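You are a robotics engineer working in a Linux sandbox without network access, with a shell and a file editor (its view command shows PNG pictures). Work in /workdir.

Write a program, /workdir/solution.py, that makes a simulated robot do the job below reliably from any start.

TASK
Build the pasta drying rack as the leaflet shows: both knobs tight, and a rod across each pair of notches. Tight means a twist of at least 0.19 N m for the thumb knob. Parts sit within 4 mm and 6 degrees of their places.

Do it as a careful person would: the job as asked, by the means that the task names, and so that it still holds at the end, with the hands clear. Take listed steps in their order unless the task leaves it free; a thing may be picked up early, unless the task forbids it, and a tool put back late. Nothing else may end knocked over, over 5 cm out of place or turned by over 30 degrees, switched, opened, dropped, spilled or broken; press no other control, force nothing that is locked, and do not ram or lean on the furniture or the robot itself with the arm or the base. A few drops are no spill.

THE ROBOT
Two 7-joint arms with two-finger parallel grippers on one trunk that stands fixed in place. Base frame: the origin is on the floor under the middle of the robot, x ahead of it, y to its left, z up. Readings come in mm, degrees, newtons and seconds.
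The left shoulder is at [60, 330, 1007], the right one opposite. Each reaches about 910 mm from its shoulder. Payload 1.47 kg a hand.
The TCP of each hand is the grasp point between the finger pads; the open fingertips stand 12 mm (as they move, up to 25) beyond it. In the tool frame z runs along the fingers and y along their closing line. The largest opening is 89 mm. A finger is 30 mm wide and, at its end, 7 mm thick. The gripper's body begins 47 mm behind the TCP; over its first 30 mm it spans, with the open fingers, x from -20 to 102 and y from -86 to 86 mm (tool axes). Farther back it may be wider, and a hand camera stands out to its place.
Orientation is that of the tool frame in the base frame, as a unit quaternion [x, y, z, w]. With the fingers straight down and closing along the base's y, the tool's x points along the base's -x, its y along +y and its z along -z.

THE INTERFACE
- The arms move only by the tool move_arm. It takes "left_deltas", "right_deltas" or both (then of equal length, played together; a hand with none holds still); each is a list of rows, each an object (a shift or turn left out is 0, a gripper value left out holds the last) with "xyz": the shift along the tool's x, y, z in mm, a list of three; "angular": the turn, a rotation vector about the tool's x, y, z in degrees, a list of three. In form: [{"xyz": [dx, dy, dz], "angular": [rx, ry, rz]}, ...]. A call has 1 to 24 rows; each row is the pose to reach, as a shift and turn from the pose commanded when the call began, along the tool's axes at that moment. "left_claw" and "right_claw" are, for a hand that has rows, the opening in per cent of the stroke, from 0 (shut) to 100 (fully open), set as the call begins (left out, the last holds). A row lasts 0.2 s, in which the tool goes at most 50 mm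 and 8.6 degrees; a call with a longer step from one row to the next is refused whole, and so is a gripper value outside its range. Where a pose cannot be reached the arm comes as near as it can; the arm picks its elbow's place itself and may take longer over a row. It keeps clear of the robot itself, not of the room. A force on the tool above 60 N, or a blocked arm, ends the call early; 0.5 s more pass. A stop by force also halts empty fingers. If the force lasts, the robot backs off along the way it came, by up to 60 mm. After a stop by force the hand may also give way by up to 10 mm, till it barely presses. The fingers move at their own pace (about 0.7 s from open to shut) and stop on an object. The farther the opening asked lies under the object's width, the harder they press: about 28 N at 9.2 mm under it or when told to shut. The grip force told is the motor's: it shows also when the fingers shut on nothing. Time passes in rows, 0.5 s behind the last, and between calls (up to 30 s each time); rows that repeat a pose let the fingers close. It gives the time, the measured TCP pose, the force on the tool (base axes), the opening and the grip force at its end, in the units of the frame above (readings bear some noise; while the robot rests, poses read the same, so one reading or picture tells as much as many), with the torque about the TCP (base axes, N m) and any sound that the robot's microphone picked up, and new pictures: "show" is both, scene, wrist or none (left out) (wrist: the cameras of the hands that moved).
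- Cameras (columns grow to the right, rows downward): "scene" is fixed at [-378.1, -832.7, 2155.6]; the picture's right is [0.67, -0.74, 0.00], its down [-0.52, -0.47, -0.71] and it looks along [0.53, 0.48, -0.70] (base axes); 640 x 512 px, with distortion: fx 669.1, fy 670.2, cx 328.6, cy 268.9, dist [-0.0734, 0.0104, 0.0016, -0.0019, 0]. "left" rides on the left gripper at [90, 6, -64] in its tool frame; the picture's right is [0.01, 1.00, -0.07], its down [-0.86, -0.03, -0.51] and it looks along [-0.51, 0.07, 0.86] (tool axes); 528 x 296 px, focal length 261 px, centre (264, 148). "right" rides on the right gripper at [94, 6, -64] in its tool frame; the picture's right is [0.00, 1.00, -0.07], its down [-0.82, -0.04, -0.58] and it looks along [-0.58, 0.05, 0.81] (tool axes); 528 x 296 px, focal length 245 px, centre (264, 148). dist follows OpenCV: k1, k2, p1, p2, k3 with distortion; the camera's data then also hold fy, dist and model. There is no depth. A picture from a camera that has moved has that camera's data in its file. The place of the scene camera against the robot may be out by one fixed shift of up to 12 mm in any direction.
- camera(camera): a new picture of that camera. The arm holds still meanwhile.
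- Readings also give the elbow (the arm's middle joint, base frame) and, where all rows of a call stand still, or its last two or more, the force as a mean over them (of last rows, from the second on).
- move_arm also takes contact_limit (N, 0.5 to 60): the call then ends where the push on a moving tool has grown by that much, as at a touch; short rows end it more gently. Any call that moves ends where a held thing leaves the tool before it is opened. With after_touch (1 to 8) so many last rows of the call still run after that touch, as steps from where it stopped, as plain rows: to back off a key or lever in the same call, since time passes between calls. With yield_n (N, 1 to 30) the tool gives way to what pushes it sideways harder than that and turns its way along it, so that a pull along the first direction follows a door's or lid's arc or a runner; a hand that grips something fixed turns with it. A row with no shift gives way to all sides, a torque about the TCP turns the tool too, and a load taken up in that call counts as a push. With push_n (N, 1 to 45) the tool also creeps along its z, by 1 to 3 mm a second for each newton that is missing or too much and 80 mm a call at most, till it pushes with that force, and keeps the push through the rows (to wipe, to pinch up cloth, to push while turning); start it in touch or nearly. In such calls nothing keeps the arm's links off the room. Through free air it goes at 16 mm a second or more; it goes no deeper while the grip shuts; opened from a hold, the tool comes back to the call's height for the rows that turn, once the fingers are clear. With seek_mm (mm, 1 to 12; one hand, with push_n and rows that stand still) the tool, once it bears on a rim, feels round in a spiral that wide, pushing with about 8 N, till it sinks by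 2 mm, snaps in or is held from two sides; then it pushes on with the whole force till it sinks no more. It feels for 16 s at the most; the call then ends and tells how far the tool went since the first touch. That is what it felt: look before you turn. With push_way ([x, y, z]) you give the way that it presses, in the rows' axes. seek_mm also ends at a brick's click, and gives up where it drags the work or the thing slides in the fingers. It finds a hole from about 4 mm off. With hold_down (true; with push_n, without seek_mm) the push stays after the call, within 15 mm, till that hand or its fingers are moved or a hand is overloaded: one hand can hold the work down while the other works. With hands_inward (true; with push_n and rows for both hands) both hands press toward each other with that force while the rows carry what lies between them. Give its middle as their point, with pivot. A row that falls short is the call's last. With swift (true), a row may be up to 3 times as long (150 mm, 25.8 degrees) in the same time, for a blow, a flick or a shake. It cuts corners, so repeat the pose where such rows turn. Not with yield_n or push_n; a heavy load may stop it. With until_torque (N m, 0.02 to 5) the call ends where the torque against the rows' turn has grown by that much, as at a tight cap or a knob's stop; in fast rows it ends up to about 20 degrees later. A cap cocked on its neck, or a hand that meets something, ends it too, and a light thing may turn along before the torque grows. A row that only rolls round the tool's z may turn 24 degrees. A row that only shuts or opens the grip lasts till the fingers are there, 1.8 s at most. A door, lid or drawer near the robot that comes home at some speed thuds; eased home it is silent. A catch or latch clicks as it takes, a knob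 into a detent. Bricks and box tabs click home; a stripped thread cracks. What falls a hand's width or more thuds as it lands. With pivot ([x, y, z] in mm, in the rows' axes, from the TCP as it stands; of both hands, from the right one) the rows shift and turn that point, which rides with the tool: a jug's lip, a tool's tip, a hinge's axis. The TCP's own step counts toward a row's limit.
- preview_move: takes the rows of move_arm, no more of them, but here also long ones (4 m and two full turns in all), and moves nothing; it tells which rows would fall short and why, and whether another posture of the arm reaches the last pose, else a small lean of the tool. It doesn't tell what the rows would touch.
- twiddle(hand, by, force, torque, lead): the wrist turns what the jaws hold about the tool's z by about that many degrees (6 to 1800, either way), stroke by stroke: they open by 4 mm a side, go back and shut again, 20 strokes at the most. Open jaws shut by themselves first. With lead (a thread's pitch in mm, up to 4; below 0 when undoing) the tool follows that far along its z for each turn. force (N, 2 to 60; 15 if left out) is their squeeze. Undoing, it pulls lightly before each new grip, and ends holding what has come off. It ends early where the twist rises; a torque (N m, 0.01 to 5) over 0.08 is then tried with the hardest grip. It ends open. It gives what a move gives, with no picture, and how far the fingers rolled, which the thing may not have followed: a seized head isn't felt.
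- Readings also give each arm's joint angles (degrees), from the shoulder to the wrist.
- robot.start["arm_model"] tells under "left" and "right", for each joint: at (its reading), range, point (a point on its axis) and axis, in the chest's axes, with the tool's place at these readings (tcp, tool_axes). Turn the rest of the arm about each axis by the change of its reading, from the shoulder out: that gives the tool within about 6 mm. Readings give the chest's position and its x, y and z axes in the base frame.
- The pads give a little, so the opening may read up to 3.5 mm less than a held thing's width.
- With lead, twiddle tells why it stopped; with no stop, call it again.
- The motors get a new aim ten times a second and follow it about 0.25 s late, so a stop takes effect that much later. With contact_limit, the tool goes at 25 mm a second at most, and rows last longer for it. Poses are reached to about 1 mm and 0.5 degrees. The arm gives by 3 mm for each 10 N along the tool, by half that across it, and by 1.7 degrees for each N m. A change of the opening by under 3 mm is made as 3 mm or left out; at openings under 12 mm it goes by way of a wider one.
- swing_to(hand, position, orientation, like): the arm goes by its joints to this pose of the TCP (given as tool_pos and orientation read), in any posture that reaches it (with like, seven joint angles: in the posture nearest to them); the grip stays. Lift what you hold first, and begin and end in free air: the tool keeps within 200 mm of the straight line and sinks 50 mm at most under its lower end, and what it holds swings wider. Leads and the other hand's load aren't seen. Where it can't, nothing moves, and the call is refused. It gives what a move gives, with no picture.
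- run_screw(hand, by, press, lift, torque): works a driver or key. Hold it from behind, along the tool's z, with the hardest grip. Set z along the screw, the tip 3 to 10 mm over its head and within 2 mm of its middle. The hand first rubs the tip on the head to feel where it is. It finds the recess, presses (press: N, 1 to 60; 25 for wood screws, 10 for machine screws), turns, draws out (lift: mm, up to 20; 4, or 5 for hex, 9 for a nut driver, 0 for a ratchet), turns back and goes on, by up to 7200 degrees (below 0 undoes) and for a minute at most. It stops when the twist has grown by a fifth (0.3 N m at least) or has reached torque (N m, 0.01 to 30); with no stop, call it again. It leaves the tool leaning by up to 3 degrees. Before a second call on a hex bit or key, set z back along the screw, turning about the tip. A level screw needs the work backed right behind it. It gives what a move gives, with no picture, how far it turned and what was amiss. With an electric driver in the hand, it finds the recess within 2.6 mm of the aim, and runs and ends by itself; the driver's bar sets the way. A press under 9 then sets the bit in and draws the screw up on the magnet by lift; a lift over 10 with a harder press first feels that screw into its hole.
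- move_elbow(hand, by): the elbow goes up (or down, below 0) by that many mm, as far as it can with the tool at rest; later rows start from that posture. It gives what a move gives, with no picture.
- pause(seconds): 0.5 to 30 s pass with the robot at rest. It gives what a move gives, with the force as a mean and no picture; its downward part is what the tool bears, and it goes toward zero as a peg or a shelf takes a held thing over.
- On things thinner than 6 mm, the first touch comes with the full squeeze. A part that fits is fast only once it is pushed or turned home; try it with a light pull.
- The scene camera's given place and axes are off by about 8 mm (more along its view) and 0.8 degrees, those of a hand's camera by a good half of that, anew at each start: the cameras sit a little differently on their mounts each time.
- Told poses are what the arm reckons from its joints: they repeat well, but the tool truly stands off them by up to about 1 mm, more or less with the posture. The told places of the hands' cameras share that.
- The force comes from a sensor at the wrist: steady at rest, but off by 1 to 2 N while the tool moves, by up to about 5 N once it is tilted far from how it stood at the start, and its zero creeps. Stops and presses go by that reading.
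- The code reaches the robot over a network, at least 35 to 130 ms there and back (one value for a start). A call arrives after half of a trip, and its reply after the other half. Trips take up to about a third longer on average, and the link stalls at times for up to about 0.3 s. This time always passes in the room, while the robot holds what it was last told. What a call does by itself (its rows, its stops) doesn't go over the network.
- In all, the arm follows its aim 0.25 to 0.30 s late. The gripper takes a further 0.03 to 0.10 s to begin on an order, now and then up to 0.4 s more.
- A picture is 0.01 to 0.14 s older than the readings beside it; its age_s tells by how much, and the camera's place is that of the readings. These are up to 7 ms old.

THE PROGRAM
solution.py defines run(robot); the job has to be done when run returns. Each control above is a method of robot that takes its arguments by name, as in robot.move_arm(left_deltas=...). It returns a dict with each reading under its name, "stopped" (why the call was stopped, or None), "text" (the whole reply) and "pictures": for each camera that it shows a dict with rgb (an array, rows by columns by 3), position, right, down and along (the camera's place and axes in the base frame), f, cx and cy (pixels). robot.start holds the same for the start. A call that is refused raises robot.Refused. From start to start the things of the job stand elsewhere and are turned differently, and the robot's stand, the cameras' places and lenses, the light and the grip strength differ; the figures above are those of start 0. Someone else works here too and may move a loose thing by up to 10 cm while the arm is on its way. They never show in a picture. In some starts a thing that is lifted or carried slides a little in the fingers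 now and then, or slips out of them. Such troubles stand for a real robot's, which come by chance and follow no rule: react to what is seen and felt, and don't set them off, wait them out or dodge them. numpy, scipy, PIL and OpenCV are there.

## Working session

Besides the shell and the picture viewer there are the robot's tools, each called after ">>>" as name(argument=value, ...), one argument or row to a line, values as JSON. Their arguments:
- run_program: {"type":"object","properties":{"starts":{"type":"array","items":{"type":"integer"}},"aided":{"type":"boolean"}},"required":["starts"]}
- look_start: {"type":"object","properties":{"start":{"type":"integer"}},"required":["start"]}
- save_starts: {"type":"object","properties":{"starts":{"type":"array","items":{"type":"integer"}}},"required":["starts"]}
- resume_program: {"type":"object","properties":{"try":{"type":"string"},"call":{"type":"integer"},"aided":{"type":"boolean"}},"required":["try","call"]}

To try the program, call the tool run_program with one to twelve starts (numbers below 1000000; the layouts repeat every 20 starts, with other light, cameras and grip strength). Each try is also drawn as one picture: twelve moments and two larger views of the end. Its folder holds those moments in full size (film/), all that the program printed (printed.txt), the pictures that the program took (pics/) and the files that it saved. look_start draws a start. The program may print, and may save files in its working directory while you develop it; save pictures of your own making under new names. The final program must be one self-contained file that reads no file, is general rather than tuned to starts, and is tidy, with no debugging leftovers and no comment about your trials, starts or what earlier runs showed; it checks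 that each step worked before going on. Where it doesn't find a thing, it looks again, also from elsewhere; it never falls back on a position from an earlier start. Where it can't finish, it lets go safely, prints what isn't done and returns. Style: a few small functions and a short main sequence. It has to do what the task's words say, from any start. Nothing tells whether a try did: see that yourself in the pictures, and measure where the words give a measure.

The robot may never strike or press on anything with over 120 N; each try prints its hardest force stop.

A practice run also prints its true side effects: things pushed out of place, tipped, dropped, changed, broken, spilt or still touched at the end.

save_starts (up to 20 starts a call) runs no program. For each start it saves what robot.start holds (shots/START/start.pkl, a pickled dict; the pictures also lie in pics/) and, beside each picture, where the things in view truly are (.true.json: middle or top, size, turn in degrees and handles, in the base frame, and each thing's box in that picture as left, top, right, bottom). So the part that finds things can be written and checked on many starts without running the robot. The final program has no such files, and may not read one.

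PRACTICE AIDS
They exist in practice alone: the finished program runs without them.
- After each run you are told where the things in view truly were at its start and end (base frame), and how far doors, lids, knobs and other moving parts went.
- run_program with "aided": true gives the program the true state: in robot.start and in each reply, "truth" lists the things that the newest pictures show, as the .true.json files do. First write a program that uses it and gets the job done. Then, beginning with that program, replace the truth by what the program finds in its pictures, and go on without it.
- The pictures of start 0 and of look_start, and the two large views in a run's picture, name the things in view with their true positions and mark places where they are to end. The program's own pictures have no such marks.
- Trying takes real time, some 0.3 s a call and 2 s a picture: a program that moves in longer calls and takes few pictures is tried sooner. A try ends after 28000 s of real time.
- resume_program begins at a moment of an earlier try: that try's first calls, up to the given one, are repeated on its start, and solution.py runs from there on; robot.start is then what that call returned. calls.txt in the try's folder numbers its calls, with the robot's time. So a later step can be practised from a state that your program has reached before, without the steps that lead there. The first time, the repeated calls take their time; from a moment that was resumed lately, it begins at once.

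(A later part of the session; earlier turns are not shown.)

```bash
cd /workdir/dev && cat p1_vision.py
```

```text
"""Builds the pasta drying rack: posts, crossbars, thumb knobs, then rods.

The parts are found with the hand cameras, by colour first and then by fitting their edges.
Lengths are in mm and angles in degrees. A pose is a 4x4 matrix in the base frame; that of a
part includes the size of the kit. A box is the matrix that maps the cube of +-1 onto it.
"""
from collections import namedtuple
from dataclasses import dataclass
from itertools import product

import cv2
import numpy as np
from numpy.linalg import inv, norm
from scipy.sparse.csgraph import dijkstra
from scipy.spatial import ConvexHull
from scipy.spatial.transform import Rotation


class Setback(Exception):
    """A step did not work out; the job goes on from what is known now."""


# ---------------------------------------------------------------- geometry

CUBE = np.array(list(product((-1., 1.), repeat=3)))


def shift(x=0., y=0., z=0.):
    pose = np.eye(4)
    pose[:3, 3] = x, y, z
    return pose


def turn(x=0., y=0., z=0.):
    pose = np.eye(4)
    pose[:3, :3] = cv2.Rodrigues(np.radians([x, y, z], dtype=float))[0]
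    return pose


def nudge(x):
    return shift(*x[:3]) @ turn(*x[3:6])


def grow(factor):
    return np.diag([factor, factor, factor, 1.])


def about(pose, change):
    """The pose after a change made at its own origin, along the base frame's axes."""
    return shift(*pose[:3, 3]) @ change @ shift(*-pose[:3, 3]) @ pose


def rigid(pose):
    return pose @ grow(1 / norm(pose[:3, 0]))


def rotvec(pose):
    return Rotation.from_matrix(rigid(pose)[:3, :3]).as_rotvec(degrees=True)


def apply(pose, points):
    return np.asarray(points) @ pose[:3, :3].T + pose[:3, 3]


def unit(vectors):
    return vectors / (norm(vectors, axis=-1, keepdims=True) + 1e-12)


def distance(a, b):
    return norm(a[:3, 3] - b[:3, 3])


def box(*spans):
    """A box from three spans, each a length about the middle or a pair of limits."""
    low, high = np.array([(-s / 2, s / 2) if np.isscalar(s) else s for s in spans]).T
    return shift(*(low + high) / 2) @ np.diag([*(high - low) / 2, 1])


def block(*spans):
    return apply(box(*spans), CUBE)


def drum(diameter, *heights):
    return np.array([apply(turn(z=angle), [diameter / 2, 0, z])
                     for angle in range(0, 360, 15) for z in heights])


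def box_faces(boxes):
    planes = np.c_[np.r_[np.eye(3), -np.eye(3)], -np.ones(6)] @ inv(np.reshape(boxes, (-1, 4, 4)))
    return planes / norm(planes[..., :3], axis=-1, keepdims=True)


def hidden(eye, points, solids):
    """Which points lie behind or in any of the convex solids, each given by its face planes."""
    near = (solids @ np.r_[eye, 1])[..., None] + .05
    far = solids @ np.c_[points, np.ones(len(points))].T + .05
    crossing = near / (near - far + 1e-12)
    enter = np.where(near > 0, np.where(far < 0, crossing, 2), 0).max(1)
    leave = np.where((near < 0) & (far > 0), crossing, 1).min(1)
    return (enter < leave).any(0)


# ---------------------------------------------------------------- the kit

class Shape:
    """A union of convex solids, with sample points along its edges, from the height `sunk` up."""

    def __init__(self, *solids, pitch=3, sunk=-np.inf):
        hulls = [ConvexHull(corners) for corners in solids]
        faces = [np.unique(hull.equations.round(5), axis=0) for hull in hulls]
        self.faces = np.array([np.resize(f, (max(map(len, faces)), 4)) for f in faces])
        self.corners = np.concatenate(solids)
        self.box = box(*zip(self.corners.min(0), self.corners.max(0)))
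        edges = np.array([row for hull in hulls for row in self.sample_edges(hull, pitch)])
        depth = (self.faces[..., :3] @ edges[:, 0].T + self.faces[..., 3:]).max(1)
        self.edges = edges[((depth < .01).sum(0) < 2) & (edges[:, 0, 2] > sunk)].transpose(1, 0, 2)

    @staticmethod
    def sample_edges(hull, pitch):
        for i, neighbours in enumerate(hull.neighbors):
            for j in neighbours[neighbours > i]:
                normals = hull.equations[[i, j], :3]
                if normals[0] @ normals[1] < .9999:
                    a, b = hull.points[np.intersect1d(*hull.simplices[[i, j]])]
                    count = int(norm(b - a) / pitch) + 1
                    for k in range(count):
                        yield a + (b - a) * (k + .5) / count, (b - a) / norm(b - a), *normals

    def outline(self, eye):
        """Points on the rims and creases that show from there, with the ways along and outward."""
        points, along, first, second = self.edges
        faces_first, faces_second = (((eye - points) * n).sum(1) > 0 for n in (first, second))
        shown = (faces_first != faces_second) | (faces_first & ((first * second).sum(1) < .75))
        shown[shown] = ~hidden(eye, points[shown], self.faces)
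        return np.array([points, along, unit(first + second)])[:, shown]


@dataclass(eq=False)
class Kind:
    name: str
    count: int
    shape: Shape
    colour: tuple  # limits of warmth, greenness and brightness, as log ratios to the table's
    rests: list  # poses over the table in which to look for it, the usual one first
    guises: list  # turns that its patch of colour does not tell apart
    twins: list  # turns that leave it the same
    handles: tuple = ()  # where to take it: the fingers close along y
    width: float = 0  # between the fingers
    play: float = 0  # how much wider they open to let go
    pads: tuple = ()  # where the handle may lie on a finger (off its middle, from its tip), the surest first
    lift: float = 0  # how far it goes straight up from a place, and down to one
    push: float = 0  # the force, in N, with which it is set in


def spins(step, end=360):
    return [turn(z=angle) for angle in range(0, end, step)]


def rolls(step):
    return [turn(x=angle) for angle in range(0, 360, step)]


def crossbar():
    half = [np.r_[block(22, (a, b), (-1, 9)), block(22, (a + 2 * (a > 7), b - 2 * (b < 116)), (9, 11))]
            for a, b in ((6.2, 29.4), (42.6, 61.4), (74.6, 93.4), (106.6, 116))]
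    half.append(block((6.2, 11), 12.4, (-1, 11)))
    return Shape(block(22, 232, (-11, -1)), *half, *(apply(turn(z=180), solid) for solid in half))


def thumb_knob():
    head = np.r_[drum(27.6, -6.5, 4.2), drum(27, 5.2), drum(25.4, 6)]
    return Shape(head, drum(17.5, -14, -6.5), drum(6.5, -14.1, -14), pitch=2)


WOOD = (.16, .8), (-.1, .2), (-.4, 1)

BASE = Kind('base', 1, Shape(block(240, 120, (0, 28)), pitch=6), ((-.55, -.1), (.09, .5), (-1.2, .4)),
            rests=[shift()], guises=[shift()], twins=spins(180))
POST = Kind('post', 2, Shape(block(20, 20, (-158, 12)), block(11, 11, (12, 33)), drum(6, 33, 45), sunk=-138), WOOD,
            rests=[shift(z=166), shift(z=14) @ turn(y=90)], guises=spins(30, 90) + [turn(x=180)], twins=spins(90),
            handles=(shift(),), width=20, play=13, pads=((0, 15), (0, 6), (10, 5), (-10, 5)), lift=38, push=8)
BAR = Kind('crossbar', 2, crossbar(), ((.25, 1.2), (-.4, -.03), (-1.6, -.1)),
           rests=[shift(z=17)], guises=[turn(y=angle) for angle in range(0, 360, 90)], twins=spins(180),
           handles=(turn(z=90), *(shift(y=52) @ turn(z=90) @ roll for roll in rolls(90))),
           width=22, play=11, pads=((0, 8), (0, 3), (0, -2)), lift=52, push=6)
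KNOB = Kind('knob', 2, thumb_knob(), ((-.27, .05), (-.1, .04), (-3, -.5)),
            rests=[shift(z=20), shift(z=42)],
            guises=rolls(180) + [spin @ turn(x=tilt) for spin in spins(30) for tilt in (90, 58)],
            twins=spins(10), handles=(shift(), shift(z=-3)), width=28, play=10,
            pads=((0, 8), (0, 3), (7, 6), (-7, 6), (10, 4), (-10, 4)), lift=28, push=5)
ROD = Kind('rod', 6, Shape(apply(turn(y=90), drum(12, -119.3, 119.3))), WOOD,
           rests=[shift(z=24), shift(z=10), shift(z=34), shift(z=203)], guises=[shift()],
           twins=[spin @ roll for spin in spins(180) for roll in rolls(15)],
           handles=(shift(), shift(x=35), shift(x=-35)), width=12, play=6, pads=((0, 9), (0, 4)), lift=34, push=3.5)
KINDS = BASE, POST, BAR, ROD, KNOB


class Part:
    def __init__(self, kind, pose):
        self.kind, self.pose = kind, pose

    @property
    def box(self):
        return self.pose @ self.kind.shape.box

    @property
    def width(self):
        return self.kind.width * norm(self.pose[:3, 0])

    def aligned(self, pose):
        """Of the equal ways to tell its pose, the one that is turned most like this one."""
        return max(self.pose @ self.kind.twins, key=lambda twin: (twin * pose)[:3, :3].sum())


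# ---------------------------------------------------------------- vision

REACHES = 16, 12, 10, 8, 6, 4, 3, 2, 2  # how many pixels away edges are looked for, round by round
BEVEL = .3  # how far, as a rule, edges seem to lie in- or outside their places
Fit = namedtuple('Fit', 'pose share count')
Match = namedtuple('Match', 'view points outward edge normal weight')


def merit(fit):
    return fit.count * (fit.share - .55)


def camera_pose(picture):
    pose = shift(*picture['position'])
    axes = np.c_[picture['right'], picture['down'], picture['along']]
    pose[:3, :3] = Rotation.from_matrix(axes).as_matrix()
    return pose


class Camera:
    """What is learnt of a hand camera: the error of its told pose, and the table's colour in it."""
    error = np.eye(4)
    grey = None


class View:
    """A picture from a hand camera, with the boxes of what the hand put in its way."""

    def __init__(self, picture, camera, screens):
        self.image = cv2.GaussianBlur(np.float32(picture['rgb']), (0, 0), .7)
        self.size = np.array(self.image.shape[1::-1])
        self.lens = np.array([[picture['f'], 0, picture['cx'] - .5],
                              [0, picture['f'], picture['cy'] - .5], [0, 0, 1]])
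        self.told, self.camera, self.screens = camera_pose(picture), camera, list(screens)

    @property
    def pose(self):
        return self.told @ self.camera.error

    def pixels(self, points):
        """Where points, given in the camera's frame, show."""
        return points @ self.lens[:2].T / np.maximum(points[:, 2:], 1)

    def unscreened(self, boxes=()):
        mask = np.ones(self.image.shape[:2], np.float32)
        for screen in (*self.screens, *boxes):
            corners = apply(inv(self.pose) @ screen, CUBE)
            if corners[:, 2].min() > 1:
                cv2.fillConvexPoly(mask, cv2.convexHull(np.int32(self.pixels(corners))), 0)
        return mask

    def likeness(self, kind):
        """How well each pixel has that kind's colour, from 0 to 1."""
        red, green, blue = np.log((self.image + 8) / (self.camera.grey + 8)).transpose(2, 0, 1)
        traits = np.dstack([red - blue, green - (red + blue) / 2, (red + green + blue) / 3])
        excess = (traits - traits.clip(*np.float32(kind.colour).T)) / np.float32([.08, .04, .15])
        return np.exp(-(excess ** 2).sum(2))

    def rectify(self, image, plane, size):
        """The image as it lies on a plane, whose pose takes map cells to the base frame."""
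        warp = self.lens @ (inv(self.pose) @ plane)[:3, [0, 1, 3]]
        return cv2.warpPerspective(image, warp, size, flags=cv2.INTER_LINEAR | cv2.WARP_INVERSE_MAP)

    def match_edges(self, shape, pose, boxes, reach):
        """For each outline point in sight: the nearest edge in the picture, its normal and weight."""
        to_camera = inv(self.pose) @ pose
        points, along, outward = shape.outline(inv(to_camera)[:3, 3])
        at, ahead = (self.pixels(apply(to_camera, p)) for p in (points, points + along / 2))
        keep = ((at > reach + 3) & (at < self.size - reach - 4)).all(1)
        keep[keep] = ~hidden(self.pose[:3, 3], apply(pose, points[keep]), box_faces(self.screens + boxes))
        if not keep.any():
            return None
        at, along = at[keep], unit(ahead - at)[keep]
        normal = along[:, ::-1] * [1, -1]
        steps = np.arange(-reach - 1, reach + 1.1, .5)
        lines = at[:, None] + normal[:, None] * steps[:, None]
        profile = np.mean([cv2.remap(self.image, np.float32(lines + along[:, None] * k), None,
                                     cv2.INTER_CUBIC) for k in (-1, 0, 1)], 0).clip(1)
        offset, strength = steepest(profile, steps, reach)
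        return Match(self, points[keep], outward[keep], at + normal * offset[:, None], normal,
                     np.clip(strength / 10, 0, 1))


def steepest(profiles, steps, reach):
    """Place and height of the steepest colour step in each profile, favouring the middle."""
    level = profiles.mean((1, 2), keepdims=True)
    light = (profiles / level) ** 2.2 * level / 2.2
    slope = norm(light[:, 2:] - light[:, :-2], axis=2)
    before, here, after, steps = slope[:, :-2], slope[:, 1:-1], slope[:, 2:], steps[2:-2]
    score = np.where((here >= before) & (here > after), here * np.exp(-(steps / reach) ** 2), 0)
    place = steps + (after - before) / np.maximum(2 * here - before - after, 1e-3) / 4
    best = np.arange(len(score)), score.argmax(1)
    return place[best].clip(-reach, reach), score[best]


def fit_edges(shape, views, boxes, posed, spread, rounds):
    """Finds the x with which posed(x, view) lays the shape on the edges in all the views.

    spread is how far each entry of x is expected to be from 0. Also gives the share of the
    outline in sight that then lies on an edge, and the number of points in sight.
    """
    spread = np.r_[spread, BEVEL]
    x = np.zeros(len(spread))

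    def misses(x):
        seen = [m.view.pixels(apply(inv(m.view.pose) @ posed(x, m.view), m.points + m.outward * x[-1]))
                for m in matches]
        return np.concatenate([((at - m.edge) * m.normal).sum(1) for at, m in zip(seen, matches)])

    for reach in REACHES[-rounds:]:
        matches = list(filter(None, (v.match_edges(shape, posed(x, v), boxes, reach) for v in views)))
        if not matches:
            return x, 0., 0
        strength = np.concatenate([m.weight for m in matches])
        miss = misses(x)
        slopes = np.array([(misses(x + e / 1000) - miss) * 1000 for e in np.diag(spread)])
        step = np.zeros(len(x))
        for _ in range(5):
            weighted = slopes * strength / (1 + ((miss + step @ slopes) * 4 / reach) ** 2)
            step = -np.linalg.solve(weighted @ slopes.T + np.eye(len(x)), weighted @ miss + x / spread)
        x = x + step * spread
    return x, np.mean((strength > .3) & (abs(miss + step @ slopes) < 1)), len(miss)


def fit_pose(kind, pose, views, boxes, spread):
    """The pose near this one that suits the views best, from a narrow search and a wide one."""
    fits = [fit_edges(kind.shape, views, boxes, lambda x, _: about(pose, nudge(x)), spread, n) for n in (3, 6)]
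    x, share, count = max(fits, key=lambda fit: fit[1] - norm(fit[0][:6] / spread) / 30)
    return Fit(about(pose, nudge(x)), share, count)


def fit_guise(kind, pose, views, boxes):
    """Of the ways in which a part may lie about there, the one that explains most."""
    middle = shift(*kind.shape.box[:3, 3])
    fits = [fit_pose(kind, pose @ middle @ guise @ inv(middle), views, boxes, (6, 6, 3, 4, 4, 12))
            for guise in kind.guises]
    return max(fits, key=merit)


CELL = 2.5
MAP, MAP_SIZE = shift(200, -650) @ grow(CELL), (300, 550)


def colour_map(layers, heights):
    """The mean, over the views and these heights, of a likeness laid out on the table's map."""
    total = sum(view.rectify(layer, shift(z=z) @ MAP, MAP_SIZE) for view, layer in layers for z in heights)
    return total[..., 0] / (total[..., 1] + .3 * len(heights))


def footprint(length, width, yaw):
    """A filter for a rectangle that stands out from its surroundings."""
    half = int(np.hypot(length, width) / 2 / CELL) + 6
    y, x = np.mgrid[-half:half + 1, -half:half + 1] * CELL
    local = np.dstack([x, y]) @ turn(z=yaw)[:2, :2]
    body = (abs(local) < [length / 2, width / 2]).all(2)
    rim = abs((abs(local) - [length * .56, width * .56]).max(2) - 6) < 4
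    return np.float32(body / body.sum() - rim / rim.sum())


def patches(kind, rest, views, boxes):
    """Where on the table the kind's colour and size show, at this rest: scores and poses, the best first."""
    masks = [view.unscreened(boxes) for view in views]
    layers = [(view, np.dstack([view.likeness(kind) * mask, mask])) for view, mask in zip(views, masks)]
    corners = apply(rest, kind.shape.corners)
    low, high = corners.min(0), corners.max(0)
    length, width, height = high - low
    seen = colour_map(layers, np.linspace(low[2], high[2], int(height / 20) + 3)[1:-1])
    yaws = range(0, 180, 3 if max(length, width) > 50 else 180)
    scores = np.array([cv2.filter2D(seen, -1, footprint(length, width, yaw)) for yaw in yaws])
    best = scores.max(0)
    peaks = np.argwhere((best == cv2.dilate(best, np.ones((13, 13)))) & (best > .1))
    return [(best[row, col], shift(*apply(MAP, [col, row, 0])) @ turn(z=yaws[scores[:, row, col].argmax()])
             @ shift(*-(low + high)[:2] / 2) @ rest)
            for row, col in sorted(peaks, key=lambda peak: -best[tuple(peak)])]


def find_leaflet(views, table):
    """The box of the leaflet on its stand: the slanted plane on which the views' print agrees."""
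    prints = []
    for view in views:
        light = np.log(view.image.mean(2) + 8)
        detail = cv2.GaussianBlur(light, (0, 0), 1) - cv2.GaussianBlur(light, (0, 0), 3)
        prints.append(np.tanh(detail * 15) * cv2.erode(view.unscreened(), np.ones((15, 15))))

    def rated(foot):
        flat = np.array([v.rectify(p, foot @ grow(5) @ shift(x=-140), (280, 56)) for v, p in zip(views, prints)])
        agreement = np.convolve((flat.sum(0) ** 2 - (flat ** 2).sum(0)).sum(0), np.ones(80), 'same')
        return agreement.max(), foot @ shift(x=5 * (agreement.argmax() - 140))

    def best(feet):
        return max(map(rated, feet), key=lambda item: item[0])[1]

    foot = best(rigid(table) @ turn(z=yaw - 90) @ shift(y=ahead) @ turn(x=60)
                for yaw, ahead in product(range(-24, 25, 3), range(450, 1000, 8)))
    for step in (2, 2, 1, 1):
        foot = best(about(foot, shift(x=2 * x) @ turn(y=y, z=z)) for x, y, z in product((-step, 0, step), repeat=3))
    return foot @ box(500, (-20, 330), (-150, 3))
```

```bash
cd /workdir/dev && cat replay.py sim.py; ls ../runs | tail -30
```

```text
"""replay.py RUN [from [to]] [-c (use core.py)] [-v]: replays a log through the program and prints what it believed."""
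import sys,pickle,types,glob,numpy as np
np.set_printoptions(precision=1,suppress=True,linewidth=200)
NAMES={'base':'base','post':'rack post','crossbar':'crossbar','knob':'thumb knob','rod':'drying rod'}
class Done(BaseException): pass
def load(run,core=False):
    path=sorted(glob.glob(f'../runs/{run}' if '_' in run else f'../runs/*_start{run}'))[-1]
    src=open('core.py' if core else path+'/solution.py').read().split('# ---- dev harness')[0]
    M=types.ModuleType('sol'); sys.modules['sol']=M; exec(compile(src,'core.py' if core else path+'/solution.py','exec'),M.__dict__)
    start,log=pickle.load(open(path+'/log.pkl','rb'))
    class Robot:
        class Refused(Exception): pass
        i=0; truth=None; stop=None
        def __getattr__(s,name):
            def call(**kw):
                if s.i>=len(log) or s.i==s.stop: raise Done('end')
                n,k,rep,_=log[s.i]
                if n!=name: raise Done(f'diverged at {s.i}: {name} for {n}')
                s.i+=1
                if isinstance(rep,str):
                    if not any(isinstance(l[2],str) for l in log[s.i-6:s.i-1]): say('REFUSED',rep[:20])
                    raise s.Refused(rep)
                if rep.get('truth'): s.truth=rep['truth']
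                if rep.get('stopped') and 'contact_limit' not in kw: say('STOP',name,rep['stopped'])
                if name=='twiddle': say('twiddle',[l for l in rep['text'].split('\n') if 'roll' in l or 'stopped' in l])
                for l in rep.get('text','').split('\n'):
                    if 'sound' in l or 'out of reach' in l or 'heard' in l: say('TEXT',l[:150])
                return rep
            return call
    R=Robot(); R.start=start; R.log=log; R.path=path
    global robot; robot=R
    return M,R
lo,hi=0,1e9
def say(*a):
    if lo<=robot.i<=hi: print(robot.i,*a)
def true_of(kind,pose):
    c=(pose@kind.shape.box)[:3,3]
    ts=[t for t in robot.truth or [] if NAMES[kind.name] in t['name']]
    return min(ts,key=lambda t:np.linalg.norm(c-t['centre'])) if ts else None
def err(kind,pose):
    t=true_of(kind,pose); c=(pose@kind.shape.box)[:3,3]
    return f"e{c-t['centre']} y{t['yaw']:.0f} t{t['tilt']}" if t else f"@{c}"
def hook(M,verbose):
    M.print=lambda *a:say('>>',*a)
    def wrap(o,name,f):
        if hasattr(o,name):
            g=getattr(o,name); setattr(o,name,lambda *a,**k:f(g,*a,**k))
    st={'rev':0,'out':[]}
    def flush():
        if st['out']: say(' | '.join(st['out']))
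        st['out']=[]
    def refit(g,b,part,views,*a,**k):
        f=g(b,part,views,*a,**k); kind=part.kind; d=M.distance(f.pose,part.pose)
        if f.count and (verbose>1 or verbose and kind.name in('rod','crossbar') and not st.get('hover') or not st.get('hover') and (f.share<.66 or d>3)):
            st['out'].append(f"{kind.name[:4]} {len(views)}v {f.share:.2f}/{f.count} d{d:.1f} {err(kind,f.pose)}")
        if not st['rev']: flush()
        return f
    wrap(M.Bench,'refit',refit)
    def rip(g,b,*a):
        st['hover']=1; r=g(b,*a); st['hover']=0
        if not r: say('rack not in place')
        return r
    wrap(M.Bench,'rack_in_place',rip)
    def admit(g,b,kind,fit):
        n=len(b.parts); g(b,kind,fit); r=len(b.parts)>n
        if (verbose or st.get('built')) and (r or verbose>1): say('admit',kind.name,bool(r),f'{fit.share:.2f}/{fit.count}',err(kind,fit.pose))
        return r
    wrap(M.Bench,'admit',admit)
    def build(g,b): st['built']=1; M.bench=b; return g(b)
    wrap(M,'build',build)
    def check(g,b,*a):
        before=[s.part for s in b.seats]; st['rev']=1; r=g(b,*a); st['rev']=0; flush()
        for i,s in enumerate(b.seats):
            if s.bearers and s.ready and (s.part is not before[i] or verbose>1 or not s.part):
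                near=[p for p in b.parts if p.kind is s.kind and M.distance(p.pose,s.pose)<15]
                for p in near:
                    e=M.inv(M.rigid(s.pose))@p.aligned(s.pose); say('seat',i,s.kind.name,bool(s.part),e[:3,3],M.rotvec(e))
        return r
    wrap(M.Bench,'inspect',check)
    def td(g,arm,pose,*a):
        h=g(arm,pose,*a); st.setdefault('td',[]).append(round(h,1)); return h
    wrap(M,'touch_down',td)
    def si(g,arm,*a,**k):
        st['td']=[]; name=arm.held.kind.name; s=(arm.slip[:3,3],M.rotvec(arm.slip)[1].round(1),err(arm.held.kind,arm.pose@arm.grip))
        try: return g(arm,*a,**k)
        finally: say('set_in',name,arm.side,'lean%.0f'%M.lean(arm.pose),'slip',*s,'pecks',np.array(st['td']))
    wrap(M,'set_in',si)
    def pick(g,b,part,*a):
        if verbose or lo: say('pick',part.kind.name,b.arm.side,part.pose[:3,3],err(part.kind,part.pose))
        return g(b,part,*a)
    wrap(M,'pick',pick)
def play(run,stop=None,core=False,verbose=0,quiet=False):
    global lo
    if quiet: lo=1e9
    M,R=load(run,core); R.stop=stop; hook(M,verbose)
    try: M.run(R)
    except Done as e: say(e)
    except R.Refused: say('refused at top')
    return M,R
if __name__=='__main__':
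    a=[x for x in sys.argv[1:] if x[0]!='-']
    if len(a)>1: lo=int(a[1])
    play(a[0],int(a[2]) if len(a)>2 else None,'-c' in sys.argv,('-v' in sys.argv)+2*('-vv' in sys.argv))
"""Offline planner test on true layouts: no vision, no contact."""
from core import *
import core,pickle,json,sys,time
np.set_printoptions(precision=0,suppress=True,linewidth=200)
import os; PAD=float(os.environ.get('PAD',6))
def truth(s):
    th={}
    for k in (s,s+20):
      for c in ('scene','left','right'):
        for t in json.load(open(f'../shots/{k}/pics/000_{c}.true.json'))['things']:
            if all(u['name']!=t['name'] or norm(np.subtract(u['centre'],t['centre']))>20 for u in th.values()): th[len(th)]=t
    return list(th.values())
for s in map(int,sys.argv[1:]):
    class R:
        start=pickle.load(open(f'../shots/{s}/start.pkl','rb')); n=0; Refused=KeyError
        def swing_to(self,hand,position,orientation,like):
            R.n+=1; a=[a for a in b.arms if a.side==hand][0]; return {**a.reply,hand+'_tool_pos':position,hand+'_orientation':orientation,hand+'_joint angles':like,'stopped':None}
    b=Bench(R()); T=truth(s); g=lambda n:[t for t in T if n in t['name']]; t=g('base')[0]; sc=grow(t['size'][0]/240)
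    b.table=shift(z=t['foot_top_z'][0])@sc; base=Part(BASE,shift(*t['centre'][:2])@b.table@turn(z=t['yaw'])); b.parts=[base]; b.seats=rack_seats(base,b.arms[1])
    lf=(g('leaf') or [v for k,v in json.load(open('leaf.json')).items() if int(k)==s] or [dict(centre=[t['centre'][0]+255,t['centre'][1]+60],yaw=-90,size=[0,195])])[0]
    b.fixtures=[rigid(b.table)@box((200,1200),2000,(-50,0)),shift(*lf['centre'][:2],b.table[2,3])@turn(z=lf['yaw'])@shift(y=-lf['size'][1]/2)@turn(x=60)@box(500,(-20,330),(-150,PAD))]
    for k in KINDS[1:]:
        for t in g(k.name):
            P=shift(*t['centre'])@sc@turn(z=t['yaw']+90*(k in(BAR,ROD)))
            if k is KNOB: P=shift(*t['centre'])@sc@turn(y=t['tilt'])
            b.parts.append(Part(k,P@shift(*-k.shape.box[:3,3])))
            if k is POST: b.fixtures.append(b.parts[-1].pose@box(35,35,(-158,-141)))
    def jump(P,w):
        a=b.arm; a.reply={**a.reply,a.side+'_tool_pos':P[:3,3],a.side+'_orientation':Rotation.from_matrix(P[:3,:3]).as_quat(),a.side+'_joint angles':a.solve([P])[0],a.side+'_gripper_width':w}
    o=[]
    def pick(b,part,hold):
        a=b.arm; w=part.kind.width*b.size; jump(a.pose,w+2*part.kind.play); P=part.pose@hold; n=R.n; b.travel(a.backed(P)); a.held,a.hold,a.slip=part,hold,np.eye(4); b.forget(part); jump(shift(z=part.kind.lift)@P,w)
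        h=inv(hold); o.append('%s%s%d'%(a.side[0].upper(),part.kind.name[0],lean(P)+.5)+(str(h[:3,3].round().astype(int)).replace('  ',' ') if abs(h[2,3]-25+part.kind.pads[0][1])>1 or abs(h[0,3])>1 else ''))
    def place(b,pose,seat=None):
        a=b.arm; part=a.held; (c,),(P,)=rate_holds(b,a,part,pose,a.hold[None],part.kind.lift); b.travel(shift(z=part.kind.lift)@P); part.pose=pose; a.held=None; b.parts.append(part); jump(a.backed(P),a.opening+10); o[-1]+='>%d'%(lean(P)+.5)+'*'*(not seat)
        if not seat: b.parts.append(part); part.pose=shift(z=-8*(pose[2,2]<.5))@pose
        return part
    core.pick,core.place=pick,place
    def tighten(b,seat):
        hold=grow(1/b.size)@DOWN@shift(z=-18); o.append('t'+''.join(a.side[0] for a in b.arms if np.isfinite(rate_holds(b,a,seat.part,seat.part.pose,hold[None],0)[0][0]))); seat.loose=False; seat.part.pose=seat.pose
    core.tighten=tighten; Arm.picture=lambda s:1
    def meas(s,part,views):
        if len(views)<2 and (part.kind is BASE or part not in s.rack): o.append('V%d'%len(views))
        return 1
    Bench.measure=meas; Bench.search=lambda s,k:0
    for a in b.arms: b.arm=a; jump(a.home,40)
    b.arm=b.arms[0]; t0=time.time(); b.spots=mat_spots(b); persist(b,mount,POST); turn_knobs(b); [persist(b,mount,k) for k in (BAR,KNOB,ROD)]
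    print(s,' '.join(o).replace('0>0',''),R.n,'%.0fs'%(time.time()-t0),[b.missing(k) for k in KINDS if b.missing(k)] or '')
007_start7
007_start8
007_start9
008_start0
008_start8
009_start21
009_start22
009_start25
009_start33
009_start36
009_start47
010_start18
010_start3
011_start18
011_start2
011_start3
011_start9
012_start20
012_start27
012_start38
012_start41
012_start53
012_start9
013_start20
014_start20
015_start20
016_start20
016_start28
016_start38
016_start8
```

```bash
cd /workdir/dev && timeout 550 python3 replay.py 016_start20 2>&1 | cut -c1-220 | head -70
```

```text
126 set_in post left lean31 slip [ 0.6 -0.   0.3] -0.4 e[ 0.2 -0.   1.8] y-1 t0 pecks [0.6]
132 seat 1 post True [-0.2 -0.3  1.5] [-0.4  0.2 -0.2]
144 set_in post left lean0 slip [-0.2 -0.   0.1] -0.2 e[-0.8 -0.3 -0.8] y-91 t1 pecks [0.7]
150 seat 2 post True [ 0.2 -0.9  1.6] [-0.1 -0.   0.3]
173 set_in crossbar right lean15 slip [-0.3  0.   1.1] 0.1 e[ 0.2  0.3 -1.2] y179 t0 pecks [-1.]
180 seat 3 crossbar True [ 0.5 -0.4 -0.1] [0.3 0.5 0.1]
202 set_in crossbar left lean0 slip [0.1 0.  0.1] 0.6 e[0.2 0.5 0.3] y-1 t0 pecks [-0.1]
208 seat 4 crossbar True [0.2 0.5 1.3] [ 0.2  0.3 -0.1]
225 set_in knob left lean14 slip [-0.4 -0.   1.1] 0.8 e[ 0.4 -0.2 -0.8] y-23 t0 pecks [ 3.3 -0.5]
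231 seat 5 knob True [-0.1  0.1  7. ] [ 0.5 -0.4  0.2]
240 twiddle ['fingers rolled: 1090.0']
250 twiddle ['fingers rolled: 1090.0']
260 STOP twiddle the twist at the wrist rose to the torque asked for
260 twiddle ['fingers rolled: 397.0', 'stopped: the twist at the wrist rose to the torque asked for']
263 STOP move_arm stopped in row 3 (left hand): the torque grew by the amount asked; the commanded pose is now the measured one
269 post 2v 0.82/351 d5.7 e[-0.1  0.8 -0.2] y-3 t0 | cros 2v 0.86/942 d5.6 e[0.6 0.9 1.2] y177 t0
298 set_in knob left lean32 slip [ 2.8 -0.  -0.6] -1.4 e[ 0.4 -0.1  1.9] y140 t2 pecks [6.2 2.2]
304 seat 6 knob True [-0.7  0.1  7.2] [ 0.4  0.3 -0.4]
316 twiddle ['fingers rolled: 1050.0']
326 twiddle ['fingers rolled: 1050.0']
336 STOP twiddle the twist at the wrist rose to the torque asked for
336 twiddle ['fingers rolled: 466.0', 'stopped: the twist at the wrist rose to the torque asked for']
342 STOP move_arm stopped in row 3 (right hand): the torque grew by the amount asked; the commanded pose is now the measured one
348 base 2v 0.95/284 d4.5 e[ 0.2  0.  -1. ] y-98 t0 | post 2v 0.52/261 d0.7 e[-14.2   0.4  -0.4] y-99 t0 | cros 2v 0.47/874 d1.9 e[-14.5   1.3   0.9] y-11 t0 | knob 2v 0.57/223 d9.8 e[-4.1 -3.1  3.4] y-114 t0
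358 post 2v 0.71/345 d8.5 e[-10.4  -7.3  -0.6] y-99 t0 | cros 2v 0.46/889 d2.4 e[-14.7   1.3   0.2] y-11 t0 | knob 2v 0.60/220 d10.0 e[-3.6 -2.6  3.1] y-114 t0
362 rod 2v 0.95/368 d3.1 e[ 0.2  0.1 -1. ] y3 t90
372 REFUSED it found no way ther
372 >> Setback: the right arm finds no clear way.
373 >> Setback: the right arm finds no clear way.
395 set_in rod right lean15 slip [-0.3  0.   0.7] 0.7 e[ 1.1 -0.1 -3.1] y-1 t91 pecks [6.3 6.5 6.1 6.6 6.1 6.2 5.7]
401 cros 2v 0.50/921 d2.5 e[-14.8   1.4   0.2] y-10 t0 | knob 2v 0.50/193 d8.2 e[-6.3 -4.7  0.8] y-113 t0
401 seat 7 rod False [-0.1 -0.1  6.7] [0.2 3.5 0. ]
417 set_in rod right lean15 slip [-0.1  0.   0.6] 1.1 e[ 0.3  0.1 -1.8] y-1 t91 pecks [5.2]
423 cros 2v 0.49/933 d2.4 e[-14.8   1.2   0.2] y-10 t0 | knob 2v 0.42/195 d0.9 e[-11.9   0.    0.2] y-113 t0
423 seat 7 rod False [-1.3  0.9  6.6] [-0.1  1.3 -0.2]
491 set_in rod right lean22 slip [ 0.   0.  -0.1] 0.2 e[ 1.  -0.  -0.6] y-2 t91 pecks [8.6 8.8 9.  8.4 8.3 8.3 8.2 8.6 7.8 7.2 9.4 8.  7.6 7.3 8.9 9.1 7.8 7.4]
497 REFUSED it found no way ther
502 post 2v 0.99/267 d13.4 e[ 0.1  0.2 -0.6] y-98 t0 | cros 2v 0.52/1039 d5.1 e[-16.4  -2.7   0.1] y-9 t0 | knob 2v 0.50/219 d8.1 e[-12.3  -7.7   1.4] y-112 t0
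502 >> Setback: a rod does not go in.
525 set_in rod right lean21 slip [-0.   0.  -0.5] 1.0 e[ 0.1  0.3 -1.1] y1 t92 pecks [8.2 7.9 7.3 7.3 6.8 6.6 5.8]
532 cros 2v 0.43/964 d2.0 e[-11.9  -1.5   3.3] y-9 t0 | knob 2v 0.60/220 d9.0 e[-1.9 -2.1  1.2] y-112 t0
532 seat 7 rod False [ 0.5 -0.   5.4] [0.2 2.2 0.5]
539 rod 1v 0.85/142 d7.8 e[ 0.3  7.9 -1.2] y6 t94
542 rod 2v 0.69/223 d3.9 e[ 0.1  3.8 -0. ] y6 t94
548 set_in rod right lean15 slip [-0.2  0.   1. ] 0.4 e[ 0.7  0.1 -2.1] y3 t93 pecks [4.2]
554 cros 2v 0.47/960 d1.6 e[-12.   -1.1   2.9] y-9 t0 | knob 2v 0.87/217 d3.4 e[ 0.2 -0.7 -1. ] y-112 t0
554 seat 7 rod False [0.2 0.5 4.6] [0.2 3.  0.1]
582 set_in rod right lean15 slip [-0.2 -0.  -0.6] -0.3 e[-0.1 -1.  -0.3] y-3 t90 pecks [8.2 7.6 7.4 6.2 5.9]
588 cros 2v 0.46/967 d1.8 e[-12.1  -1.1   3.2] y-9 t0
588 seat 7 rod False [ 0.6 -0.1  5.3] [-0.1  3.   0.5]
610 set_in rod right lean15 slip [-0.  -0.  -0.7] -0.4 e[0.2 0.2 0. ] y-4 t90 pecks [7.6 7.1 5.7]
616 cros 2v 0.52/958 d2.5 e[-14.9  -0.2  -0.9] y-9 t1
616 seat 7 rod False [-0.5 -0.7  6.5] [0.2 2.9 0.2]
641 set_in rod right lean15 slip [ 0.4 -0.   0.9] -0.0 e[ 0.2 -0.6 -0.9] y-3 t90 pecks [7.6 6.4 7.9 5.5]
647 cros 2v 0.43/968 d1.8 e[-11.9  -1.    3.3] y-9 t0 | rod 2v 0.77/267 d8.9 e[ 1.1  8.7 -1.1] y7 t94
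647 seat 7 rod False [-10.4   0.2   5.7] [-0.1  2.6  0.3]
653 rod 2v 0.83/327 d14.1 e[ 0.5 -5.3 -2.3] y7 t94
674 set_in rod right lean15 slip [ 0.2 -0.  -0.6] -0.5 e[ 0.1 -5.9 -1.2] y-5 t90 pecks [8.4 6.7 9.4 5.6]
680 cros 2v 0.46/957 d1.0 e[-13.   -0.4   1.8] y-9 t0 | rod 2v 0.77/269 d5.8 e[ 0.1  0.9 -0.7] y9 t94
680 seat 7 rod False [-7.7  1.4  5.9] [ 0.2  3.  -0.2]
701 set_in rod right lean15 slip [ 0.6 -0.  -0.6] -0.2 e[ 0.1  0.4 -0.6] y0 t91 pecks [6.4 4.9]
707 cros 2v 0.45/962 d1.5 e[-11.2  -0.7   2.7] y-9 t0 | knob 2v 0.89/218 d3.1 e[ 0.3  0.9 -1.4] y52 t1
707 seat 7 rod False [0.3 0.5 6.1] [-0.1  3.2 -0.2]
717 rod 2v 0.81/233 d7.3 e[ 0.8 -7.6 -2.7] y25 t94
720 REFUSED it found no way ther
720 >> Setback: the right arm finds no clear way.
721 >> Setback: the right arm finds no clear way.
761 set_in rod right lean30 slip [0.1 0.  0.6] 0.3 e[ 1.3 -0.7 -0.9] y-1 t91 pecks [8.  7.7 7.9 7.2 7.  7.7 7.1 7.  7.  6.4 6.6 6.3 6. ]
768 cros 2v 0.47/955 d0.8 e[-9.8 -0.4  2.6] y-9 t0 | knob 2v 0.88/218 d3.4 e[ 0.8  0.2 -1.5] y53 t0
768 seat 7 rod False [2.9 0.1 6.8] [-0.1  1.6  0.4]
```

```bash
cd /workdir/dev && ls ../runs/016_start20 ../runs/016_start28; cat harness.py; cat calls.py chk.py track.py
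```

```text
../runs/016_start20:
calls.txt
film
film.png
log.pkl
pics
printed.txt
solution.py

../runs/016_start28:
calls.txt
film
film.png
log.pkl
pics
printed.txt
solution.py


# ---- dev harness
import pickle as _pk, time as _tm, traceback as _tb
np.set_printoptions(precision=1, suppress=True, linewidth=200)
class _Rec:
    def __init__(s, r):
        s.r, s.start, s.Refused, s.log = r, r.start, r.Refused, []
    def __getattr__(s, name):
        def call(**kw):
            try: rep = getattr(s.r, name)(**kw)
            except s.Refused as e:
                s.log.append((name, kw, str(e), '')); raise
            s.log.append((name, kw, rep, ''))
            return rep
        return call
_run = run
def run(robot):
    rec = _Rec(robot); t0 = _tm.process_time()
    try: _run(rec)
    except Exception: print(_tb.format_exc()[-500:])
    finally: _pk.dump((robot.start, rec.log), open('log.pkl', 'wb'))
import sys,pickle,glob,numpy as np
np.set_printoptions(precision=0,suppress=True,linewidth=200)
p=sorted(glob.glob(f'../runs/*_start{sys.argv[1]}'))[-1]
s,log=pickle.load(open(p+'/log.pkl','rb'))
f=lambda x:np.round(x).astype(int).tolist()
for i,(n,k,r,_) in enumerate(log,1):
    if int(sys.argv[2])<=i<=int(sys.argv[3]):
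        if n=='camera' or isinstance(r,str): print(i,n,r if isinstance(r,str) else ''); continue
        h=k.get('hand') or ('left' if 'left_deltas' in k else 'right')
        print(i,n[:5],h[0],np.round(r[h+'_tool_pos'],1).tolist(),'F',f(r[h+'_ft_force']),'w',r[h+'_gripper_width'],*(['J',f(r[h+'_joint angles'])] if '-j' in sys.argv else []),(r['stopped'] or '')[:50])
"""chk.py PREFIX: end state of aided runs against the truth, in the base's frame"""
import sys,pickle,glob,numpy as np
for p in sorted(glob.glob(f'../runs/{sys.argv[1]}*')):
    s,log=pickle.load(open(p+'/log.pkl','rb')); T=[r['truth'] for n,k,r,_ in log if n=='camera' and r.get('truth')]
    if not T: continue
    b0=[t for x in T for t in x if 'base' in t['name']][0]
    L={(t['name'],tuple(np.round(np.array(t['centre'])/8))):t for x in T[-2:] for t in x}.values()
    g=lambda n:[t for t in L if n in t['name']]; b=g('marble base')[0]; sc=b['size'][0]/240
    ps=g('rack post'); d=np.subtract(ps[0]['centre'],max(ps,key=lambda t:np.linalg.norm(np.subtract(t['centre'],ps[0]['centre'])))['centre']); a=np.arctan2(d[1],d[0]); a+=np.radians((b['yaw']-np.degrees(a)+90)%180-90)/2
    R=np.array([[np.cos(a),np.sin(a),0],[-np.sin(a),np.cos(a),0],[0,0,1]]); o=[]
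    for n,goals,mod in (('rack post',[(x,0,97.5) for x in(90,-90)],90),('crossbar',[(x,0,177) for x in(90,-90)],90),('thumb knob',[(x,0,198) for x in(90,-90)],0),('drying rod',[(0,y,182) for y in(36,68,100,-36,-68,-100)],90)):
        E=[];A=[]
        for goal in goals:
            t=min(g(n),key=lambda t:np.linalg.norm(R@np.subtract(t['centre'],b['centre'])-np.multiply(goal,sc)),default=None)
            if t: E.append(np.linalg.norm(R@np.subtract(t['centre'],b['centre'])-np.multiply(goal,sc))); A.append(abs((t['yaw']-np.degrees(a)+45)%90-45) if mod else t['tilt'])
        o.append(f"{n[-4:]} {max(E,default=99):.1f}mm {max(A,default=99):.0f}d")
    print(p[8:],'base moved %.0fmm %.0fd |'%(np.linalg.norm(np.subtract(b['centre'],b0['centre'])),b['yaw']-b0['yaw']),' |'.join(o))
"""track.py RUN NAME: when the true pose of a thing changed"""
import sys,pickle,glob,numpy as np
p=sorted(glob.glob(f'../runs/*_start{sys.argv[1]}'))[-1]
s,log=pickle.load(open(p+'/log.pkl','rb')); last=None
for i,(n,k,r,_) in enumerate(log,1):
    if isinstance(r,dict) and r.get('truth'):
        now=[(t['centre'],t['yaw'],t['tilt']) for t in r['truth'] if sys.argv[2] in t['name']]
        if now and now!=last: print(i,now); last=now
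```

```bash
cd /workdir/dev && python3 track.py 20 "marble base" | head; python3 track.py 20 "crossbar" | cut -c1-150 | sed -n '1,400p' | awk '$1>200 && $1<430'| head -30; python3 calls.py 20 336 348;  python3 calls.py 20 360 376 -j
```

```text
1 [([663.0, -67.0, 750.0], -91.0, 0)]
126 [([664.0, -67.0, 750.0], -91.0, 0)]
263 [([662.0, -67.0, 750.0], -93.0, 0)]
342 [([668.0, -67.0, 750.0], -98.0, 0)]
467 [([667.0, -67.0, 750.0], -98.0, 0)]
516 [([667.0, -67.0, 750.0], -97.0, 0)]
519 [([667.0, -66.0, 750.0], -97.0, 0)]
671 [([666.0, -66.0, 750.0], -97.0, 0)]
883 [([665.0, -66.0, 750.0], -97.0, 0)]
201 [([667.0, 24.0, 981.0], -1.0, 0), ([663.0, -158.0, 929.0], 179.0, 0)]
202 [([667.0, 24.0, 930.0], -1.0, 0), ([663.0, -158.0, 929.0], 179.0, 0)]
203 [([667.0, 24.0, 929.0], -1.0, 0), ([663.0, -158.0, 929.0], 179.0, 0)]
222 [([667.0, 24.0, 930.0], -1.0, 0), ([663.0, -158.0, 929.0], 179.0, 0)]
223 [([667.0, 24.0, 929.0], -1.0, 0), ([663.0, -158.0, 929.0], 179.0, 0)]
225 [([666.0, 24.0, 930.0], -1.0, 0), ([663.0, -158.0, 929.0], 179.0, 0)]
226 [([666.0, 25.0, 929.0], -1.0, 0), ([663.0, -158.0, 929.0], 179.0, 0)]
240 [([666.0, 25.0, 929.0], -5.0, 0), ([663.0, -158.0, 929.0], 179.0, 0)]
260 [([666.0, 25.0, 929.0], -2.0, 0), ([662.0, -158.0, 929.0], 179.0, 0)]
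263 [([667.0, 25.0, 929.0], -6.0, 0), ([657.0, -158.0, 929.0], 177.0, 0)]
273 [([667.0, 24.0, 929.0], -6.0, 0), ([657.0, -158.0, 929.0], 177.0, 0)]
274 [([667.0, 25.0, 929.0], -6.0, 0), ([657.0, -158.0, 929.0], 177.0, 0)]
295 [([667.0, 25.0, 929.0], -6.0, 0), ([658.0, -158.0, 929.0], 177.0, 0)]
296 [([667.0, 25.0, 929.0], -6.0, 0), ([657.0, -158.0, 929.0], 177.0, 0)]
298 [([667.0, 25.0, 929.0], -6.0, 0), ([657.0, -158.0, 930.0], 177.0, 0)]
299 [([667.0, 25.0, 929.0], -6.0, 0), ([656.0, -159.0, 929.0], 177.0, 0)]
316 [([667.0, 25.0, 929.0], -6.0, 0), ([657.0, -158.0, 929.0], 174.0, 0)]
336 [([667.0, 25.0, 929.0], -7.0, 0), ([656.0, -158.0, 929.0], 178.0, 0)]
339 [([667.0, 25.0, 929.0], -7.0, 0), ([657.0, -158.0, 929.0], 173.0, 0)]
340 [([667.0, 25.0, 929.0], -7.0, 0), ([657.0, -158.0, 929.0], 174.0, 0)]
342 [([678.0, 24.0, 930.0], -11.0, 0), ([656.0, -157.0, 929.0], 175.0, 0)]
343 [([680.0, 24.0, 929.0], -11.0, 0), ([655.0, -157.0, 929.0], 175.0, 0)]
352 [([680.0, 24.0, 929.0], -11.0, 0), ([655.0, -157.0, 929.0], 172.0, 0)]
377 [([681.0, 24.0, 929.0], -11.0, 0), ([655.0, -157.0, 929.0], 173.0, 0)]
378 [([680.0, 24.0, 929.0], -11.0, 0), ([655.0, -157.0, 929.0], 173.0, 0)]
380 [([680.0, 24.0, 929.0], -11.0, 0), ([653.0, -157.0, 930.0], 173.0, 0)]
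381 [([680.0, 24.0, 929.0], -11.0, 0), ([655.0, -157.0, 929.0], 173.0, 0)]
383 [([681.0, 24.0, 929.0], -10.0, 0), ([656.0, -158.0, 930.0], 173.0, 0)]
384 [([680.0, 24.0, 929.0], -10.0, 0), ([655.0, -157.0, 929.0], 173.0, 0)]
389 [([681.0, 24.0, 929.0], -10.0, 0), ([656.0, -157.0, 930.0], 173.0, 0)]
336 twidd r [656.6, -157.6, 969.8] F [0, 0, 0] w 42.9 the twist at the wrist rose to the torque asked fo
337 move_ r [656.7, -158.0, 969.9] F [0, 0, 0] w 42.9 
338 move_ r [656.7, -157.9, 969.7] F [0, 0, 0] w 28.4 
339 move_ r [656.2, -157.5, 969.7] F [0, 0, 0] w 27.9 
340 move_ r [656.2, -157.5, 969.7] F [0, 0, 0] w 42.9 
341 move_ r [656.1, -157.5, 969.7] F [0, 0, 1] w 27.9 
342 move_ r [655.8, -157.0, 969.5] F [0, 0, 0] w 27.9 stopped in row 3 (right hand): the torque grew by 
343 move_ r [655.8, -157.0, 969.4] F [0, 0, 0] w 37.6 
344 move_ r [655.7, -157.0, 1039.7] F [0, 0, 0] w 37.6 
345 swing r [620.4, -80.4, 1111.5] F [0, 0, 0] w 37.6 
346 camera 
347 swing r [660.4, -73.4, 1116.8] F [0, 0, 0] w 37.6 
348 camera 
360 camera 
361 swing r [754.3, -365.1, 880.6] F [0, 0, 0] w 33.7 J [-2, 54, -3, 50, 2, 76, 149] 
362 camera 
363 move_ r [754.3, -365.1, 880.6] F [0, 0, 0] w 23.5 J [-2, 54, -3, 50, 2, 76, 148] 
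364 swing r [757.1, -354.9, 844.7] F [0, 0, 0] w 23.5 J [-2, 62, 1, 42, -1, 79, 86] 
365 camera 
366 move_ r [756.4, -354.6, 836.8] F [0, 0, 0] w 23.5 J [-2, 61, 1, 45, -2, 77, 86] 
367 move_ r [753.9, -354.9, 774.2] F [0, 0, 0] w 23.5 J [-2, 63, 1, 51, -1, 69, 86] 
368 camera 
369 move_ r [753.9, -354.9, 774.5] F [0, 0, 0] w 12.1 J [-2, 63, 1, 51, -1, 69, 86] 
370 move_ r [753.9, -354.7, 809.1] F [0, 0, 0] w 12.1 J [-2, 61, 1, 49, -1, 73, 86] 
371 swing r [753.7, -354.2, 1047.5] F [0, 0, 0] w 12.1 J [-2, 44, 0, 43, 0, 84, 85] 
372 swing_to it found no way there; nothing moved
373 swing_to it found no way there; nothing moved
374 swing r [757.8, -78.1, 980.9] F [0, 0, 0] w 12.1 J [23, 51, -3, 43, -4, 72, 116] 
375 camera 
376 move_ r [756.7, -78.9, 983.6] F [0, 0, 0] w 12.1 J [22, 50, -2, 44, -3, 72, 115] 
```

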